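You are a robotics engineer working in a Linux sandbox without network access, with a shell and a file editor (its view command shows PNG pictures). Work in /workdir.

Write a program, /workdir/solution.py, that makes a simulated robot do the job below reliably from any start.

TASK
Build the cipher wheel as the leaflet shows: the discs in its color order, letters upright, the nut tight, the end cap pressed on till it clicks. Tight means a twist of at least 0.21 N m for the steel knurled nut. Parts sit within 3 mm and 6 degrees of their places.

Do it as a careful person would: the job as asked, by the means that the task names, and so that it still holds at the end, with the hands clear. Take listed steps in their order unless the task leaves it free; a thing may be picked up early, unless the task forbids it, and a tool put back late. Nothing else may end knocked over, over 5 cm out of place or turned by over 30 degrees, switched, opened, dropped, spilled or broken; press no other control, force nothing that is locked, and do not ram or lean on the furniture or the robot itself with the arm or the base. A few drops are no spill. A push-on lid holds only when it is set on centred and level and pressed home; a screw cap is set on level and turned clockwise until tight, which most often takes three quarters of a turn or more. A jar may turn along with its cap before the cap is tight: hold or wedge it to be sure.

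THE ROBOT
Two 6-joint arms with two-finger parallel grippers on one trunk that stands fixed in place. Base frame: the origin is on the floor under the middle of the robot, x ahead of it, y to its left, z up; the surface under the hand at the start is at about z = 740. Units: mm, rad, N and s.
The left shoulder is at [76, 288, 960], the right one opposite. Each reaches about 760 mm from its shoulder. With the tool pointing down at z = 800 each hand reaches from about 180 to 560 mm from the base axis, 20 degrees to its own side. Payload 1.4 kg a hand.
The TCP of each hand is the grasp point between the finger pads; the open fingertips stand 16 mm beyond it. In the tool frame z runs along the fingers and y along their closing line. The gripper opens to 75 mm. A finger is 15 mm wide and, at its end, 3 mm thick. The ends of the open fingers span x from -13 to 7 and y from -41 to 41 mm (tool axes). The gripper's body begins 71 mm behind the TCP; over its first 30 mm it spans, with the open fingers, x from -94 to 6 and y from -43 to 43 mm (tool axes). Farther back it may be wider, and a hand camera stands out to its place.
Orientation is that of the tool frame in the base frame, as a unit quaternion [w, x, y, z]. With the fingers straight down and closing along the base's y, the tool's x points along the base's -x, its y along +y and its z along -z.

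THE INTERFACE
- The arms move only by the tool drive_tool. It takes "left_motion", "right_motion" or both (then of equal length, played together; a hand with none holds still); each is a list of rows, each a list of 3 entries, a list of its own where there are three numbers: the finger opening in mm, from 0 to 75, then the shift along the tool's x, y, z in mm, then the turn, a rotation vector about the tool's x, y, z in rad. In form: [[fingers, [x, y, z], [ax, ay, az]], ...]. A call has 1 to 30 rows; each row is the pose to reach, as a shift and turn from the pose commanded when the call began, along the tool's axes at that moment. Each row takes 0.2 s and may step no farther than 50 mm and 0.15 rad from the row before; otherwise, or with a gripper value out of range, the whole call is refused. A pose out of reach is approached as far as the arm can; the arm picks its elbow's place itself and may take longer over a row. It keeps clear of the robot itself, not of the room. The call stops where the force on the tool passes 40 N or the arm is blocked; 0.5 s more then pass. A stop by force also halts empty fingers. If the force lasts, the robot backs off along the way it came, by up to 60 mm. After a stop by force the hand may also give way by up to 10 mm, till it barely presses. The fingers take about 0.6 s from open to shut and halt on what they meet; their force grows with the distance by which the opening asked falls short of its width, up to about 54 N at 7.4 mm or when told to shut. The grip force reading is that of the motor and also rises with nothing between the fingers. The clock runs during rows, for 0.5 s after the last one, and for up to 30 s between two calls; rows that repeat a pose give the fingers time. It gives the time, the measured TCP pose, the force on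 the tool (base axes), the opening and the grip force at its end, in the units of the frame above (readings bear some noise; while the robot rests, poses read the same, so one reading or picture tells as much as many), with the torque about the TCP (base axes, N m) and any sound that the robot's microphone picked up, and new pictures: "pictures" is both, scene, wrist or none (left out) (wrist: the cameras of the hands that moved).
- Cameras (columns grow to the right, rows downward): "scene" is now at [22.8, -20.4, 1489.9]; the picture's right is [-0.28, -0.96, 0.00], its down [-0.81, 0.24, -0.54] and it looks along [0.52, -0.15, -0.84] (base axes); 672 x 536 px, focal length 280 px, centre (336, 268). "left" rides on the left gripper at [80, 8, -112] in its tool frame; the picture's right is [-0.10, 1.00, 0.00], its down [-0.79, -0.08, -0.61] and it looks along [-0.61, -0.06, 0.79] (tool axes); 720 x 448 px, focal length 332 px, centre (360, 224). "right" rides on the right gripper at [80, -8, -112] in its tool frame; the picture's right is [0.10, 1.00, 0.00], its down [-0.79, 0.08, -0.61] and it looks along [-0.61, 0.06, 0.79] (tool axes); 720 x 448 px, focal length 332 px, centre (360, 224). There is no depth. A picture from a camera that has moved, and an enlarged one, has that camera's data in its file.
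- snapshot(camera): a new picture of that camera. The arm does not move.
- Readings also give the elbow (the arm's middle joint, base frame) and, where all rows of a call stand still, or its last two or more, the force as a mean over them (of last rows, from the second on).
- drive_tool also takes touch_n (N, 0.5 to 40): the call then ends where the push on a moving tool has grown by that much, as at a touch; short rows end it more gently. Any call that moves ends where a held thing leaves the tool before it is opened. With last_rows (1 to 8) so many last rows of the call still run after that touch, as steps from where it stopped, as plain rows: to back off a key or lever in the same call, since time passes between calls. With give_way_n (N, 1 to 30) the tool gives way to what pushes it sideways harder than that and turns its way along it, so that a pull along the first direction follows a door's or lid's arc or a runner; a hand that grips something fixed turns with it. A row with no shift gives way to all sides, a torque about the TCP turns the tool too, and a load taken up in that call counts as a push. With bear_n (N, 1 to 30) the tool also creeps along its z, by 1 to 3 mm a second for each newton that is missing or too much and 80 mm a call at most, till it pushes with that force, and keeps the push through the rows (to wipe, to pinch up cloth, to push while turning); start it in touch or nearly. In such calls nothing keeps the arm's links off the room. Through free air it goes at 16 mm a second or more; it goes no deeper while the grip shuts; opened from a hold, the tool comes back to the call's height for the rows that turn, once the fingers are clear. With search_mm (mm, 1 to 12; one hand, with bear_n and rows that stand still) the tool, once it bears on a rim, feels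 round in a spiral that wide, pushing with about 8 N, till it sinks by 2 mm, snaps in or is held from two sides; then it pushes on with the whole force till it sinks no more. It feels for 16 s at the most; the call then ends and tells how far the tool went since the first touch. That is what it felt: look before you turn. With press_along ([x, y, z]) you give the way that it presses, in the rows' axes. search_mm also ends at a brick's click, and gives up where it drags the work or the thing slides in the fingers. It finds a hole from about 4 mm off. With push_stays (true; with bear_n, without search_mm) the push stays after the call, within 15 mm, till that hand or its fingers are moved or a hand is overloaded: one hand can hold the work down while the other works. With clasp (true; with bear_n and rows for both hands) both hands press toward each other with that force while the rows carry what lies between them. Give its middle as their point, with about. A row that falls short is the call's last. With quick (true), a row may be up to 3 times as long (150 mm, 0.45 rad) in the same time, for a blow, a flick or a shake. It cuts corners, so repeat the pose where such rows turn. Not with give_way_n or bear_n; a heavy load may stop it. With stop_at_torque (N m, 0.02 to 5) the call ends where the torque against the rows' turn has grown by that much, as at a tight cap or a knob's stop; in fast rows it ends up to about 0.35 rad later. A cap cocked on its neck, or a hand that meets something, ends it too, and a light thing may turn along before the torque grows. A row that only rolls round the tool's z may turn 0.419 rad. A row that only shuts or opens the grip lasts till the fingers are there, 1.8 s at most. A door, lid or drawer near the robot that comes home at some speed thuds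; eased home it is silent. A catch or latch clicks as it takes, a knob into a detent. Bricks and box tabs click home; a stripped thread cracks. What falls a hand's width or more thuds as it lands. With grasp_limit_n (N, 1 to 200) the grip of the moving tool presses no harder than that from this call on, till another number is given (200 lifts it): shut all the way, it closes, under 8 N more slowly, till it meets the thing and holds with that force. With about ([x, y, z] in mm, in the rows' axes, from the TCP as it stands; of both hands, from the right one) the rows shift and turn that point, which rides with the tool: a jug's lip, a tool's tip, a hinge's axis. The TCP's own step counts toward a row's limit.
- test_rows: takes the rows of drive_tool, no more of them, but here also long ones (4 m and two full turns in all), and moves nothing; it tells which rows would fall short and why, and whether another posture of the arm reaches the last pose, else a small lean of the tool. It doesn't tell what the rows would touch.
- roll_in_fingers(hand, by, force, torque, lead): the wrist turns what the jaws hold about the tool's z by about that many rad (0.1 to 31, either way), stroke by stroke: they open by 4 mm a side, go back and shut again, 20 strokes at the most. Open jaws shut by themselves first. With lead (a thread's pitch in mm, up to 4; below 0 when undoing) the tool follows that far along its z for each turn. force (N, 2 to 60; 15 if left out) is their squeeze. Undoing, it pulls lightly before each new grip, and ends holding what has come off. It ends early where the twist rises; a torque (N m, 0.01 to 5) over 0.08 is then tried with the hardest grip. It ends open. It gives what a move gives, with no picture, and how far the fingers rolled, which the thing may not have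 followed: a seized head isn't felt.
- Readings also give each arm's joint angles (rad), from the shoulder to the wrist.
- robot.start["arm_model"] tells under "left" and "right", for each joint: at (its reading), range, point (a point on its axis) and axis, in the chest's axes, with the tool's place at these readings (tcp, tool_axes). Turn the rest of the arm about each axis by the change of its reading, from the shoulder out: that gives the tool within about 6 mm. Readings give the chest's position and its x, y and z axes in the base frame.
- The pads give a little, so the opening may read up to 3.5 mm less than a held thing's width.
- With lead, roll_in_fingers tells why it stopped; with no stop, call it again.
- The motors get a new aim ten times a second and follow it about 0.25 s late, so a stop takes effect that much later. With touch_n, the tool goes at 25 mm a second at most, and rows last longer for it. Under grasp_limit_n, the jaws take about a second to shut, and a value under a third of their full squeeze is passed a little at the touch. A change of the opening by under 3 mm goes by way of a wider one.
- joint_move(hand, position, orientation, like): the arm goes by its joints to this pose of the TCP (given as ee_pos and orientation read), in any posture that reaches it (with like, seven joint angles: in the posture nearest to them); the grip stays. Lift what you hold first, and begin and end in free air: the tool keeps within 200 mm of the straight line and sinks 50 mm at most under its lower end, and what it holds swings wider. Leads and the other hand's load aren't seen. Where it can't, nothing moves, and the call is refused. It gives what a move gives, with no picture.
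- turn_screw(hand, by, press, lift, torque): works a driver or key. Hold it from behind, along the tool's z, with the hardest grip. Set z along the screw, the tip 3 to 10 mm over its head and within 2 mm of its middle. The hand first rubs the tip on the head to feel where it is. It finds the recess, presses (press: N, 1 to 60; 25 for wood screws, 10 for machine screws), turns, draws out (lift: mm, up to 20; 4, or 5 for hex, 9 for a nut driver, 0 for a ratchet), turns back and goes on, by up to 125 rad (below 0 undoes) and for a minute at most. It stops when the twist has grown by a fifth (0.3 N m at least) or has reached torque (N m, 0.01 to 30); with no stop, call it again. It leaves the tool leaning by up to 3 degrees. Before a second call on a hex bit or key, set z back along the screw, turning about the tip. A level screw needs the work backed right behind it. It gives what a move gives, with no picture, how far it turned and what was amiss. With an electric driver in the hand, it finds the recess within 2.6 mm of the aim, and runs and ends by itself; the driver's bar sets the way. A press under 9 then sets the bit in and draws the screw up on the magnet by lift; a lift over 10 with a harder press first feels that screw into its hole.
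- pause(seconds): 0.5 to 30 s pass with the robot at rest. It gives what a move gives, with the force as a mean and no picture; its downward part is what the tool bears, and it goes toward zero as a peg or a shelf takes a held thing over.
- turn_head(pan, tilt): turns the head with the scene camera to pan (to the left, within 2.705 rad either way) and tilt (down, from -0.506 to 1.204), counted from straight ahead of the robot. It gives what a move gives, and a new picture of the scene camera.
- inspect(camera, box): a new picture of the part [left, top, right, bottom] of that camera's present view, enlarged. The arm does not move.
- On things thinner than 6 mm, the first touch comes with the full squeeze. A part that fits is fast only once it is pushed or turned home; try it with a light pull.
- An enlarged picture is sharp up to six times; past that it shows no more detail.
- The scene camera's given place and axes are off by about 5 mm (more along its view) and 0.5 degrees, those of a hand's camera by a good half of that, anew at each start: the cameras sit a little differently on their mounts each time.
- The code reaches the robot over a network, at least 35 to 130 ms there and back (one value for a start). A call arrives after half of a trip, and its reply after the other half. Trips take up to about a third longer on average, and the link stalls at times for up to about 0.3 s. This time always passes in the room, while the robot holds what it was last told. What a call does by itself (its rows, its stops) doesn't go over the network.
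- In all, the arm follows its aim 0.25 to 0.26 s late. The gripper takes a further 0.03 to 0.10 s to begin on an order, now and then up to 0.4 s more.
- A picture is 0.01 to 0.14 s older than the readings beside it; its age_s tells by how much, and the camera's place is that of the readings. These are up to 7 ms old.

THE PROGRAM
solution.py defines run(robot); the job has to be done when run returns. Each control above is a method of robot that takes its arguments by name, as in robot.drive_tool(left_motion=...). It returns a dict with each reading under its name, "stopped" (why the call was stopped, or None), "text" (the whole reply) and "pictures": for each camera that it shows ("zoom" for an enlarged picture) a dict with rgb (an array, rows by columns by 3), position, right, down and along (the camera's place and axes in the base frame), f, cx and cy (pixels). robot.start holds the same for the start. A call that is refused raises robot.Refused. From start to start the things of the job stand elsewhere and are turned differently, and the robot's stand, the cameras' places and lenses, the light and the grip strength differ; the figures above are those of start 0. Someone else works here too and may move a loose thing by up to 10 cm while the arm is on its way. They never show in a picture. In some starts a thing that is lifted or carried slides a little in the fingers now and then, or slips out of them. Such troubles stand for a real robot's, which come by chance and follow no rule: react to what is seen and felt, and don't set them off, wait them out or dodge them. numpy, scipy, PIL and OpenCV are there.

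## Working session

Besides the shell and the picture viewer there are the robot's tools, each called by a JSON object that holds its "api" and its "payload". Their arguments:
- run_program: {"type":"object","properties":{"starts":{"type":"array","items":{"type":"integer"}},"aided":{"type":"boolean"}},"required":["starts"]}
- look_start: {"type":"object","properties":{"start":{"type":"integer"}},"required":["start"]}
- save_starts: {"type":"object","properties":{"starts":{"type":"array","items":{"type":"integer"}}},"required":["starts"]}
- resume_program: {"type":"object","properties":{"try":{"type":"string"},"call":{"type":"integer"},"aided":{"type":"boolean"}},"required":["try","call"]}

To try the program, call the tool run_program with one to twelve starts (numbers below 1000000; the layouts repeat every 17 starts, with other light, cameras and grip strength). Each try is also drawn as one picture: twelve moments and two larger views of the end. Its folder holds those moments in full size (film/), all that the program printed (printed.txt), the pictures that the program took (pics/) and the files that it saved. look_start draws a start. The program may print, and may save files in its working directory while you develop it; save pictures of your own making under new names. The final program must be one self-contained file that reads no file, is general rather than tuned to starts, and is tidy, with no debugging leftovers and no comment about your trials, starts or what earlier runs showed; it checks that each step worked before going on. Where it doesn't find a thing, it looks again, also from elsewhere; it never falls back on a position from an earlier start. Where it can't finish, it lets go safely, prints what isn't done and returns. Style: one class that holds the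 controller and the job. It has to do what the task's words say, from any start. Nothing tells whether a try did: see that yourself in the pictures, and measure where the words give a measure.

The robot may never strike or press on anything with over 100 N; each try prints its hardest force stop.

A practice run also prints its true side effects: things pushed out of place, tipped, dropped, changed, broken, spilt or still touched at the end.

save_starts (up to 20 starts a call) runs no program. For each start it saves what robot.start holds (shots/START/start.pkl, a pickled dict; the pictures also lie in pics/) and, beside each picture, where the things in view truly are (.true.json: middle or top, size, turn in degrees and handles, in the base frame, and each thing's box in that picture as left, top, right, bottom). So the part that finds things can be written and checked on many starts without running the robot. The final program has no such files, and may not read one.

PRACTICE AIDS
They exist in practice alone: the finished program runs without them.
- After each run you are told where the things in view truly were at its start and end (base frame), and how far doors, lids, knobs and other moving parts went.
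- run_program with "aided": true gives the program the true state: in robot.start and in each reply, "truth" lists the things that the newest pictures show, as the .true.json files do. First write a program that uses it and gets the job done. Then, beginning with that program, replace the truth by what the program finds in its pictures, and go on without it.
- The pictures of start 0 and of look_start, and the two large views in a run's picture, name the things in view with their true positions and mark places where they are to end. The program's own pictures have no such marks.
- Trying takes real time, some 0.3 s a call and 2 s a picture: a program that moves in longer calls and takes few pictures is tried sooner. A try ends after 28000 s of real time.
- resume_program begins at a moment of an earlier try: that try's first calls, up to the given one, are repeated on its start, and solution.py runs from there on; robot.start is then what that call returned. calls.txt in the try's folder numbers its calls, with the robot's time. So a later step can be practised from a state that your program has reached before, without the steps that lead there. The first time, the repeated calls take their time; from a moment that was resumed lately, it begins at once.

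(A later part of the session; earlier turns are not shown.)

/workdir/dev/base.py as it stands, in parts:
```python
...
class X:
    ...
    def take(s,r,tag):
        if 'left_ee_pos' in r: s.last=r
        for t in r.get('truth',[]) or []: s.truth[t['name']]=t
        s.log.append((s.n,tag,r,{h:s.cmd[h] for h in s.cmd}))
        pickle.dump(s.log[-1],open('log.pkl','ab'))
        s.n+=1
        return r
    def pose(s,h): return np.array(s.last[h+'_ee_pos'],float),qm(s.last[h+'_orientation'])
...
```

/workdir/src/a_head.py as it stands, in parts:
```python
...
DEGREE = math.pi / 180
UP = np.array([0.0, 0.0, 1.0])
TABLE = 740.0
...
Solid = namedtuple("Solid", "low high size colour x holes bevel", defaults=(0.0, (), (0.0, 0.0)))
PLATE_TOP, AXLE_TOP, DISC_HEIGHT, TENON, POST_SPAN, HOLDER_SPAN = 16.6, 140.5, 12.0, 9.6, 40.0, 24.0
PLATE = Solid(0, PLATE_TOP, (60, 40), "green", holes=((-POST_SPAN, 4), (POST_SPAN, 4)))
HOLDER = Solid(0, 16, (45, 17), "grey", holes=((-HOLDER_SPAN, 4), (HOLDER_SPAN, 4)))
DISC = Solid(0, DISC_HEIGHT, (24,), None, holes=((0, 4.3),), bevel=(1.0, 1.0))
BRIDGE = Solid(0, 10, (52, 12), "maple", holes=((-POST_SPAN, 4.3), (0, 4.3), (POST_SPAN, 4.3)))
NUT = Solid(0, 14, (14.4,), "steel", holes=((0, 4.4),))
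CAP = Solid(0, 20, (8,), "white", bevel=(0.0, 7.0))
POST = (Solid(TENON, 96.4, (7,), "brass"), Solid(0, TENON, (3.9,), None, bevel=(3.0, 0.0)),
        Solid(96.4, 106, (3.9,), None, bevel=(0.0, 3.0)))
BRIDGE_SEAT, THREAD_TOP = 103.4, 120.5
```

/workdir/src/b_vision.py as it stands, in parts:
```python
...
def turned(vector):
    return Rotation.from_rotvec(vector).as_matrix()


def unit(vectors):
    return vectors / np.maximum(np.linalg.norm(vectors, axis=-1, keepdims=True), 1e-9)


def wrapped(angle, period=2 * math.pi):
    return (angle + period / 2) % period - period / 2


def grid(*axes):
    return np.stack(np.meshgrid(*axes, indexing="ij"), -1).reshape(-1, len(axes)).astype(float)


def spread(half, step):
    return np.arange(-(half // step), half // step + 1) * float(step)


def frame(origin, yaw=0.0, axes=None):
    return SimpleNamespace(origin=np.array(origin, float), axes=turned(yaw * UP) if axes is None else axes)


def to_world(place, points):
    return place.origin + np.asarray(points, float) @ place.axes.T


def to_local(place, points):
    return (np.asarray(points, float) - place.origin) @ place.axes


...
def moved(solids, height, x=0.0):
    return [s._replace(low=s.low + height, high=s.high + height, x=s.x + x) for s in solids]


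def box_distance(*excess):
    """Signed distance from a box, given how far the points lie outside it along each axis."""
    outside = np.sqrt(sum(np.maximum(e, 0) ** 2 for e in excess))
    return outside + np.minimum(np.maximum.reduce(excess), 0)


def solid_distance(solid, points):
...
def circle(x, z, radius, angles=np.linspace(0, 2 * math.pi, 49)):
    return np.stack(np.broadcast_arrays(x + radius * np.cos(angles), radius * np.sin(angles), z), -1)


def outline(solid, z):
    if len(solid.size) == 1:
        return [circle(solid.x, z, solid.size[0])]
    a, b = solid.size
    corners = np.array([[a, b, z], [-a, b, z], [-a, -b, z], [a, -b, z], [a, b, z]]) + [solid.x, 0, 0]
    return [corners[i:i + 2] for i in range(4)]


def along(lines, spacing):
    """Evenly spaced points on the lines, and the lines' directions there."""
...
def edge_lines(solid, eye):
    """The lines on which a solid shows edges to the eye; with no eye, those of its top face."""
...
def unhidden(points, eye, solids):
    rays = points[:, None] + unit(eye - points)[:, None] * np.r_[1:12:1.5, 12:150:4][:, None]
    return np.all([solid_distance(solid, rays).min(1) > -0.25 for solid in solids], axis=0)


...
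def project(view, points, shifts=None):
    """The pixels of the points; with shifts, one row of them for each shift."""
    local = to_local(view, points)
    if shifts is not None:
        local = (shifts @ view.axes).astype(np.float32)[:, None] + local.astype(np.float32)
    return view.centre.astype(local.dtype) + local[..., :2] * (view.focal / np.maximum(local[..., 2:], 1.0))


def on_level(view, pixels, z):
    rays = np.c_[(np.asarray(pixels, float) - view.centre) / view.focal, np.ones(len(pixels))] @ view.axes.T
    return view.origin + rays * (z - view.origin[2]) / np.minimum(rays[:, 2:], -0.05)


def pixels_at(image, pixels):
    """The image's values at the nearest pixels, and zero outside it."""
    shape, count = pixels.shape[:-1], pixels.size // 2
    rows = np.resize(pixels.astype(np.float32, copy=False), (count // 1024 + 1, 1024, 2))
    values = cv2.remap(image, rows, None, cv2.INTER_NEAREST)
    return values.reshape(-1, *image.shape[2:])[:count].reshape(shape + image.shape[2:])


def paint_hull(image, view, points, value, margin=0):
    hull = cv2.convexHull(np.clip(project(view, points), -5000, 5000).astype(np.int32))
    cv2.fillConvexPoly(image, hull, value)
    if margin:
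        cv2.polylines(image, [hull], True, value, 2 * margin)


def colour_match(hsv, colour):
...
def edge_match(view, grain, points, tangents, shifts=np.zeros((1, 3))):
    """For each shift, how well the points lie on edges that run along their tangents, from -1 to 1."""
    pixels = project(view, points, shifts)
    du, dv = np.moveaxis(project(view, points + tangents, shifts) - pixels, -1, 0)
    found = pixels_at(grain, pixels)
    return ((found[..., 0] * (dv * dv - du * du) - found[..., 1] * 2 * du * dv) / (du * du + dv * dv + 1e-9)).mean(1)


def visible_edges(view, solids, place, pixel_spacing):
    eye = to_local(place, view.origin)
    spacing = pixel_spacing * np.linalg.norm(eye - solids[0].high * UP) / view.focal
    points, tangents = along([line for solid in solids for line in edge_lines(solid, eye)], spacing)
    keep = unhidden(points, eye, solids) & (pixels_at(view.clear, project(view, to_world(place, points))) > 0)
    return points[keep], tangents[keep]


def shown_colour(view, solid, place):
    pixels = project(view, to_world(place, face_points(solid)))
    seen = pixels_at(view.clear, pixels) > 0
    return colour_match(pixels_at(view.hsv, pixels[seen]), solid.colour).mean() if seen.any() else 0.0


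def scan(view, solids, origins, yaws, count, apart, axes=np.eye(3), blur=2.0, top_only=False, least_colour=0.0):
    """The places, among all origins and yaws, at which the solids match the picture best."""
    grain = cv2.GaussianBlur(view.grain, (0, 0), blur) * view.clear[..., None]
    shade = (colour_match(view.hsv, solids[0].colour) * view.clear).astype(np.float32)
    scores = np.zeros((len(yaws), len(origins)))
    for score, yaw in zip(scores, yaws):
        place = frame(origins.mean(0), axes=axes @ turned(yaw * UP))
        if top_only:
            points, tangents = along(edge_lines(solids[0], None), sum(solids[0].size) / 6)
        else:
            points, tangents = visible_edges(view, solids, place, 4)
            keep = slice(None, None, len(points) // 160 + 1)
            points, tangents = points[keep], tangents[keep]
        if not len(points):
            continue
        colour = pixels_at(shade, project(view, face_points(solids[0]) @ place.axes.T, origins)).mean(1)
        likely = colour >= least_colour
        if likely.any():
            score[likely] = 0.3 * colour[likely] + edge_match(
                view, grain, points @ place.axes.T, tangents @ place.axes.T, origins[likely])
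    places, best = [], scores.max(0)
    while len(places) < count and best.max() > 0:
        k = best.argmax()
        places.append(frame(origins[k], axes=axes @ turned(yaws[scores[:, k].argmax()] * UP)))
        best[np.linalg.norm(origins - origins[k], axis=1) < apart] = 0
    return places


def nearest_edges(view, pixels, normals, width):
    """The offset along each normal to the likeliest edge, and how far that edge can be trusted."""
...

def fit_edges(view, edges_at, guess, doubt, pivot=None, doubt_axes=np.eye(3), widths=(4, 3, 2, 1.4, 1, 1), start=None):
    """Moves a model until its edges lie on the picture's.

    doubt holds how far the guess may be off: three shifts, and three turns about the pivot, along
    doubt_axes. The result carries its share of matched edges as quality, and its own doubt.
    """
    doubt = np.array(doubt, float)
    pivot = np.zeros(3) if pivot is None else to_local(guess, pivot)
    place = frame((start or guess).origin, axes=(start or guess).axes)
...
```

```bash
cd /workdir && cp -r src src_v0 && python3 - <<'E'
import re
p='src/b_vision.py';s=open(p).read()
a=s.index('def fit_edges');
s=s[:a]+'''def fit_edges(view, edges, guess, doubt, start, widths, pivot=None, doubt_axes=np.eye(3)):
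    """Moves a model from start until its edges lie on the picture's.

    doubt holds how far the guess may be off: three shifts, and three turns about the pivot, along
    doubt_axes. The result carries its share of matched edges as quality.
    """
    doubt = np.array(doubt, float)
    pivot = np.zeros(3) if pivot is None else to_local(guess, pivot)
    place = frame(start.origin, axes=start.axes)
    place.quality = 0.0
    for width in widths if len(edges[0]) >= 8 else ():
        points, tangents, centre = to_world(place, edges[0]), edges[1] @ place.axes.T, to_world(place, pivot)
        pixels, depth = project(view, points), to_local(view, points)[:, 2:]
        normals = unit(project(view, points + 0.1 * tangents) - pixels)[:, ::-1] * [1, -1]
        offsets, trust = nearest_edges(view, pixels, normals, width)
        pull = np.c_[normals * view.focal, -(normals * (pixels - view.centre)).sum(1)] / depth @ view.axes.T
        jacobian = np.c_[pull @ doubt_axes, np.cross(points - centre, pull) @ doubt_axes] * doubt
        so_far = np.r_[(centre - to_world(guess, pivot)) @ doubt_axes,
                       Rotation.from_matrix(place.axes @ guess.axes.T).as_rotvec() @ doubt_axes] / doubt
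        step = np.zeros(6)
        for scale in (1.5, 1, 0.7, 0.5, 0.5, 0.5):
            weights = trust / (1 + ((offsets - jacobian @ step) / (scale * width)) ** 2) ** 2 / width ** 2
            information = jacobian.T @ (jacobian * weights[:, None]) + np.eye(6)
            step = np.linalg.solve(information, jacobian.T @ (weights * offsets) - so_far)
        place.axes = turned(doubt_axes @ (step * doubt)[3:]) @ place.axes
        place.origin = centre + doubt_axes @ (step * doubt)[:3] - place.axes @ pivot
        place.quality = float(np.mean(trust * (abs(offsets - jacobian @ step) < 1)))
    return place


def fit_solids(view, solids, guess, doubt, start, **options):
    """Fits the solids coarsely, then finely. The result carries one figure for edges and colours as match."""
    place = start
    for widths in ((3, 2, 1.4), (1.4, 1, 1)):
        points, tangents, share = visible_edges(view, solids, place, 3)
        place = fit_edges(view, (points, tangents), guess, doubt, place, widths, **options)
    place.match = 0.0
    if place.quality:
        edges = edge_match(view, view.grain, to_world(place, points), tangents @ place.axes.T)[0]
        colours = np.mean([shown_colour(view, solid, place) for solid in solids if solid.colour])
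        place.match = edges * (0.4 + 0.6 * colours) * min(1, 0.3 + 1.2 * share)
    return place
'''
s=s.replace('''def visible_edges(view, solids, place, pixel_spacing):
    eye = to_local(place, view.origin)
    spacing = pixel_spacing * np.linalg.norm(eye - solids[0].high * UP) / view.focal
    points, tangents = along([line for solid in solids for line in edge_lines(solid, eye)], spacing)
    keep = unhidden(points, eye, solids) & (pixels_at(view.clear, project(view, to_world(place, points))) > 0)
    return points[keep], tangents[keep]
''','''def visible_edges(view, solids, place, pixel_spacing):
    """Points and tangents of the edges in view, and the share that nothing else hides."""
    eye = to_local(place, view.origin)
    spacing = pixel_spacing * np.linalg.norm(eye - solids[0].high * UP) / view.focal
    points, tangents = along([line for solid in solids for line in edge_lines(solid, eye)], spacing)
    facing = unhidden(points, eye, solids)
    keep = facing & (pixels_at(view.clear, project(view, to_world(place, points))) > 0)
    return points[keep], tangents[keep], keep.sum() / max(facing.sum(), 1)
''')
s=s.replace("points, tangents = visible_edges(view, solids, place, 4)","points, tangents, _ = visible_edges(view, solids, place, 4)")
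s=s.replace("rays = points[:, None] + unit(eye - points)[:, None] * np.r_[1:12:1.5, 12:150:4][:, None]","rays = np.float32(points[:, None] + unit(eye - points)[:, None] * np.r_[1:12:1.5, 12:150:4][:, None])")
open(p,'w').write(s)
E
cat > src/c_find.py <<'E'


# ---------------------------------------------------------------- finding things

def table_mask(view):
    """Pixels of bare table: wide, smooth regions in the table's main colour, glare and shade included."""
    middle = pixels_at(view.hsv, project(view, grid(np.arange(380, 640, 8), spread(320, 8), [TABLE])))
    hue, saturation = np.median(middle[:, :2], axis=0)
    wood = (abs(wrapped(view.hsv[..., 0] - hue, 360)) < 11) & (view.hsv[..., 1] > 0.5 * saturation)
    regions, count = ndimage.label(view.contrast < 1.6 + 0.035 * view.lab[..., 0])
    index = np.arange(count + 1)
    good = (np.bincount(regions.ravel()) > 1200) & (ndimage.mean(wood, regions, index) > 0.6) & (index > 0)
    table = ndimage.binary_dilation(good[regions], iterations=3, mask=wood | good[regions])
    return ndimage.binary_closing(table, iterations=2).astype(np.uint8)


def table_outline(view, table):
    """The table's convex outline, as rows (a, b, c) with a x + b y + c <= 0 inside."""
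    rim = np.argwhere(table > ndimage.binary_erosion(table))[:, ::-1]
    return ConvexHull(on_level(view, rim, TABLE)[:, :2]).equations


def depth_inside(outline_rows, points):
    return -(points[:, :2] @ outline_rows[:, :2].T + outline_rows[:, 2]).max(1)


def clutter_points(view, table, outline_rows):
    """Points on the highest things that could stand where the picture shows no bare table."""
    xs, ys, heights = np.arange(180, 800, 10), spread(700, 10), np.arange(0, 290, 12)
    ground = grid(xs, ys, [TABLE])
    covered = pixels_at(1 - table, project(view, heights[:, None] * UP, ground))
    levels = (np.cumprod(covered, axis=1).sum(1) * (depth_inside(outline_rows, ground) > 4)).reshape(len(xs), len(ys))
    filled = levels[..., None] > np.arange(len(heights))
    i, j, k = np.nonzero(filled & ~ndimage.binary_erosion(filled))
    return np.c_[xs[i], ys[j], TABLE + heights[k]].astype(float)


def paint_solids(image, view, solids, place, value, margin):
    for solid in solids:
        paint_hull(image, view, to_world(place, np.vstack(outline(solid, solid.low) + outline(solid, solid.high))),
                   value, margin)


def is_angular(solids):
    return len(solids[0].size) == 2


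def search_table(view, solids, origins, count=4):
    """Candidates for a thing that stands on the table at one of the origins."""
    main = solids[0]
    shade = (colour_match(view.hsv, main.colour) * view.clear).astype(np.float32)
    probe = circle(0, main.high, 0.75 * main.size[-1], np.arange(8) * math.pi / 4)
    origins = origins[pixels_at(shade, project(view, probe, origins)).mean(1) > 0.4]
    if not len(origins):
        return []
    yaws, turn = (np.arange(0, 180, 6) * DEGREE, 0.1) if is_angular(solids) else ([0.0], 1e-4)
    places = scan(view, solids, origins, yaws, count, max(main.size[-1], 12), top_only=True, least_colour=0.4)
    return [fit_solids(view, solids, place, [4, 4, 1, 1e-4, 1e-4, turn], place) for place in places]


def locate(view, solids, guess, reach, rise, lean):
    """The best fit of a standing thing within reach of its guessed place, and within rise of that height."""
    yaws, turn = (spread(8, 4) * DEGREE, 0.1) if is_angular(solids) else ([0.0], 1e-4)
    origins = guess.origin + grid(spread(reach, 2.5), spread(reach, 2.5), spread(rise, 4))
    starts = [guess] + scan(view, solids, origins, yaws, 2 if reach < 10 else 3, 5, guess.axes)
    doubt = [reach, reach, rise, lean, lean, turn]
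    return max((fit_solids(view, solids, guess, doubt, start) for start in starts), key=lambda place: place.match)


def foot_solids(discs=(), posts=(), bridge=False, nut=None, cap=False):
    """The foot with what has been set on it; nut is the height of the nut's underside."""
    solids, top = [PLATE], PLATE_TOP + DISC_HEIGHT * len(discs)
    if discs:
        solids.append(DISC._replace(low=PLATE_TOP, high=top, colour=discs[-1]))
    for x in posts:
        solids += moved([POST[0], POST[2]], POST_SEAT, x)
    if bridge:
        solids += moved([BRIDGE], BRIDGE_SEAT)
        top = solids[-1].high
    if nut is not None:
        solids += moved([NUT._replace(colour=None)], nut)
        top = solids[-1].high
    if top < THREAD_TOP:
        solids.append(Solid(top, THREAD_TOP, (4,), None))
    solids.append(Solid(max(top, THREAD_TOP), AXLE_TOP, (2.9,), None, bevel=(0.0, 2.6)))
    return solids + (moved([CAP._replace(colour=None)], CAP_SEAT) if cap else [])


def holder_solids(slots):
    return [HOLDER] + [s for x in slots for s in moved([POST[0], POST[2]], HOLDER.high - TENON, x)]


def hide_hand(view, tool, half_gap, front_only=False):
    """Marks the pixels that the hand covers; with front_only, those in front of what it holds."""
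    pieces = [[(6, 0, 16), (6, 2.5, 16), (6, 8, -14), (6, 0, -14)],
              [(6, 0, -14), (6, 8, -14), (6, 24, -47), (6, 24, -66), (6, 0, -66)]]
    if not front_only:
        pieces[0] += [(-8, 0, 16), (-28, 0, -14)]
        pieces[1] += [(-28, 0, -14), (-70, 0, -66)]
    for sign in (-1, 1):
        for piece in pieces:
            paint_hull(view.clear, view, to_world(tool, np.add(piece, [0, half_gap, 0]) * [1, sign, 1]), 0, 2)
    paint_hull(view.clear, view, to_world(tool, grid([-94, 8], [-60, 60], [-62, -100])), 0)


def fit_fingertips(view, tool, half_gap):
    """Where the picture shows the tool to be, judged by the outline of its fingertips."""
    tip = np.array([(6, 5.6, 0), (6, 2.8, 15.5), (6, 0.3, 15.5), (-8, 0.3, 15.5), (-25, 0.3, -10)]) + [0, half_gap, 0]
    edges = along([tip[i:i + 2] * [1, sign, 1] for i in range(4) for sign in (-1, 1)], 0.8)
    origins = to_world(tool, grid(*[spread(8, 1)] * 3))
    grain = cv2.GaussianBlur(view.grain, (0, 0), 1)
    best = edge_match(view, grain, edges[0] @ tool.axes.T, edges[1] @ tool.axes.T, origins).argmax()
    start = frame(origins[best], axes=tool.axes)
    return fit_edges(view, edges, tool, [3, 3, 3, 0.004, 0.004, 0.004], start, (2, 1.4, 1, 1))


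def fit_held(view, tool, solids, guess):
    """Where the held part is: close to where it was grasped, unless it has plainly slid in the fingers."""
    options = {"pivot": to_world(tool, PAD), "doubt_axes": tool.axes}
    kept = fit_solids(view, solids, guess, [0.8, 0.7, 0.8, 0.02, 0.04, 0.02], guess, **options)
    origins = guess.origin + grid(spread(10, 1.5), spread(1.5, 1.5), spread(12, 1.5)) @ tool.axes.T
    fits = [fit_solids(view, solids, guess, [5, 1, 5, 0.02, 0.1, 0.02], start, **options)
            for start in [guess] + scan(view, solids, origins, [0.0], 2, 5, guess.axes, blur=1.5)]
    slid = max(fits, key=lambda place: place.match)
    kept.slid, slid.slid = False, True
    return slid if slid.match > 1.15 * kept.match else kept
E
cat > src/d_plan.py <<'E'


# ---------------------------------------------------------------- planning

def axes_of(poses):
    return Rotation.from_euler("ZXY", poses[..., [3, 5, 4]] * [1, 1, -1]).as_matrix() * [-1, 1, -1]


def raised(poses, height):
    return poses + np.r_[0, 0, height, 0, 0, 0]


def shortfall(values, wanted):
    return np.maximum(1 - values / wanted, 0) ** 2


def shoulder_of(arm):
    return np.array([60, 300 * arm.side, 960]) + arm.shift


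def radius_of(arm, points):
    return np.linalg.norm((points - shoulder_of(arm))[..., :2], axis=-1)


def bearing_of(arm, point):
    x, y, _ = point - shoulder_of(arm)
    return math.atan2(y, x)


def pose_of(arm, tool):
    yaw, side, tilt = Rotation.from_matrix(tool.axes * [-1, 1, -1]).as_euler("ZXY") * [1, 1, -1]
    bearing = bearing_of(arm, tool.origin)
    return np.r_[tool.origin, bearing + wrapped(yaw - bearing), tilt, side]


def reach_margin(arm, poses):
    """How far the poses are from the limits of the arm's joints; below zero they are out of reach."""
    upper, fore, crank = 264.0, math.hypot(245, 60), math.atan2(60, 245)
    x, _, z = np.moveaxis(arm.lean.T @ axes_of(poses), -1, 0)
    wrist = poses[:, :3] - shoulder_of(arm) - 166.3 * z - 44 * x
    radius, outward = np.hypot(wrist[:, 0], wrist[:, 1]), unit(wrist * [1, 1, 0])
    pitch = np.arctan2(-z[:, 2], (z * outward).sum(1))
    out, up = radius - 20 - 74 * np.cos(pitch), wrist[:, 2] + 74 * np.sin(pitch)
    span = np.hypot(out, up)
    shoulder = np.arctan2(out, up) - np.arccos(np.clip((upper ** 2 + span ** 2 - fore ** 2) / (2 * upper * span), -1, 1))
    elbow = math.pi + crank - np.arccos(np.clip((upper ** 2 + fore ** 2 - span ** 2) / (2 * upper * fore), -1, 1))
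    under = -outward * np.sin(pitch)[:, None] - UP * np.cos(pitch)[:, None]
    roll = np.arctan2((np.cross(under, x) * z).sum(1), (under * x).sum(1))
    angles = np.minimum.reduce([1.536 - abs(pitch + math.pi / 2 - shoulder - elbow), 2.059 - abs(roll), 3.054 - elbow])
    return np.minimum.reduce([505 - span, 200 * angles, radius - 90])


def clearance(poses, obstacles, opening, held=(), grip=None):
    """For each pose, the least distance from the obstacle points to the hand and to the solids that it holds."""
    lowest = poses[:, 2].min() - 50 - (np.linalg.norm(grip.origin) + 20 if held else 0)
    near = (obstacles > np.r_[poses[:, :2].min(0) - 230, lowest]).all(1)
    near &= (obstacles[:, :2] < poses[:, :2].max(0) + 230).all(1)
    if not near.any():
        return np.full(len(poses), 99.0)
    local = np.float32(obstacles[near] - poses[:, None, :3]) @ np.float32(axes_of(poses))
    x, y, z = local[..., 0], abs(local[..., 1]), local[..., 2]
    finger_back = np.maximum(-66 - z, z - 16)
    finger_front = np.maximum(0.7 * z - 19, -94) - x - 0.5 * np.minimum(z + 38, 0)
    finger_outside = y - opening / 2 - np.maximum(6.2 - 0.2 * z, 2.5 - 0.46 * z)
    distances = [
        box_distance(np.maximum(-finger_front - 2 * x + 2 * np.maximum(0.7 * z - 19, -94), x - 7),
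                     np.maximum(opening / 2 - y, finger_outside), finger_back),
        box_distance(abs(x + 43) - 51, y - 45, abs(z + 163) - 97),
        box_distance(abs(x - 59) - 53, y - 32, abs(z + 122) - 28)]
    if held:
        local = np.float32(to_local(grip, local))
        distances += [solid_distance(solid, local) for solid in held]
    return np.minimum.reduce(distances).min(1)


def holding_poses(point, yaws, tilts, pad=PAD):
    """Tool poses, by tilt and yaw, with the pads on the upright through the point and the fingertips level with it."""
    angles = grid(tilts, yaws)
    poses = np.c_[np.zeros((len(angles), 3)), angles[:, ::-1], np.zeros(len(angles))]
    axes = axes_of(poses)
    poses[:, :3] = point - axes @ pad * [1, 1, 0] - axes @ FINGERTIP * UP
    return poses


def holding_costs(arm, poses, rise, opening, obstacles):
    """What speaks against coming down by rise to each pose: the arm's limits, the tilt and things close by."""
    margin = np.minimum(reach_margin(arm, poses), reach_margin(arm, raised(poses, rise)))
    roll = wrapped(poses[:, 3] - bearing_of(arm, poses[:, :3].mean(0)))
    costs = 3 * shortfall(margin, 25) + (poses[:, 4] / 0.35) ** 2 + 0.3 * roll ** 2
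    possible = margin > 3
    if possible.any():
        room = [clearance(raised(poses[possible], height), obstacles, opening) for height in (0, rise / 2, rise)]
        costs[possible] += 10 * shortfall(np.min(room, axis=0), 12)
    return np.where(possible, costs, np.inf)


def stride(steps):
    """The length of steps between poses, with turns counted as the time that they take."""
    return np.maximum(np.linalg.norm(steps[..., :3], axis=-1), 320 * np.linalg.norm(steps[..., 3:], axis=-1))


def plan_route(arm, start, goal, obstacles, random):
    """Two poses on the way from start to goal that keep the way short, within reach and clear of things."""
    held = arm.held.solids if arm.held else ()

    def cost_of(vias):
        corners = np.array([start, *vias, goal])
        run = np.r_[0, np.cumsum(stride(np.diff(corners, axis=0)))]
        at = np.linspace(0, run[-1], int(run[-1] / 16) + 2)
        poses = np.stack([np.interp(at, run, column) for column in corners.T], -1)
        room = clearance(poses, obstacles, arm.held.width if held else arm.opening, held, arm.grip)
        trouble = 30 * shortfall(room, 28) + 100 * shortfall(reach_margin(arm, poses), 5)
        return run[-1] * (1 + trouble.mean()), trouble.max()

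    line = np.array([start + share * (goal - start) for share in (0.3, 0.7)])
    top, bottom = max(start[2], goal[2]), min(start[2], goal[2])
    options = [line] + [np.array([raised(pose, top + extra - pose[2]) for pose in ends])
                        for ends in (line, (start, goal)) for extra in (0, 30, 70, 120)]
    (cost, trouble), vias = min(((cost_of(option), option) for option in options), key=lambda pair: pair[0])
    for _ in range(150):
        if trouble < 0.5:
            break
        trial = vias + random.normal(size=(2, 6)) * [50, 50, 30, 0.15, 0, 0] * random.random((2, 1)) ** 2
        trial[:, 2] = np.maximum(trial[:, 2], bottom)
        trial_cost, trial_trouble = cost_of(trial)
        if trial_cost < cost:
            cost, trouble, vias = trial_cost, trial_trouble, trial
    return vias


def eased(corners, speed):
    """Poses one row apart through the corners, slow at both ends and at sharp bends."""
    poses, steps = [], np.diff(corners, axis=0)
    bends = (unit(steps[:-1, :3]) * unit(steps[1:, :3])).sum(1) < 0.85
    for corner, step, slow_in, slow_out in zip(corners, steps, np.r_[True, bends], np.r_[bends, True]):
        for count in range(1, 100):
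            pace = np.ones(count)
            pace[0], pace[-1] = (0.5 if slow_in else 1), (0.4 if slow_out else 1)
            if pace.sum() * speed >= stride(step):
                break
        poses += [corner + share * step for share in np.cumsum(pace) / pace.sum()]
    return np.array(poses)
E
python3 - <<'E'
p='/workdir/src/d_plan.py';s=open(p).read()
a=s.index('    finger_back =');b=s.index('        box_distance(abs(x + 43)')
s=s[:a]+'''    finger_front = np.minimum(0.67 * z - 18.5, 1.5 * z + 13)
    finger_side = opening / 2 + np.maximum(6.2 - 0.2 * z, 2.5 - 0.46 * z)
    distances = [
        box_distance(np.maximum(0.8 * (finger_front - x), x - 7), np.maximum(opening / 2 - y, y - finger_side),
                     abs(z + 25) - 41),
'''+s[b:]
open(p,'w').write(s)
p='/workdir/src/a_head.py';s=open(p).read()
s=s.replace("BRIDGE_SEAT, THREAD_TOP = 103.4, 120.5\n","""
# Heights above the foot's underside.
POST_SEAT, BRIDGE_SEAT, NUT_SEAT, THREAD_TOP, CAP_SEAT = 7.0, 103.4, 113.4, 120.5, 131.0
NUT_LEAD, NUT_TWIST = 1.25, 0.21

# Points of the tool: the middle of the pads near their ends, and the corner that is lowest when it tilts.
PAD, FINGERTIP = np.array([-2.0, 0.0, 10.0]), np.array([6.0, 0.0, 16.0])
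""")
open(p,'w').write(s)
E
```

```text
(no output)
```

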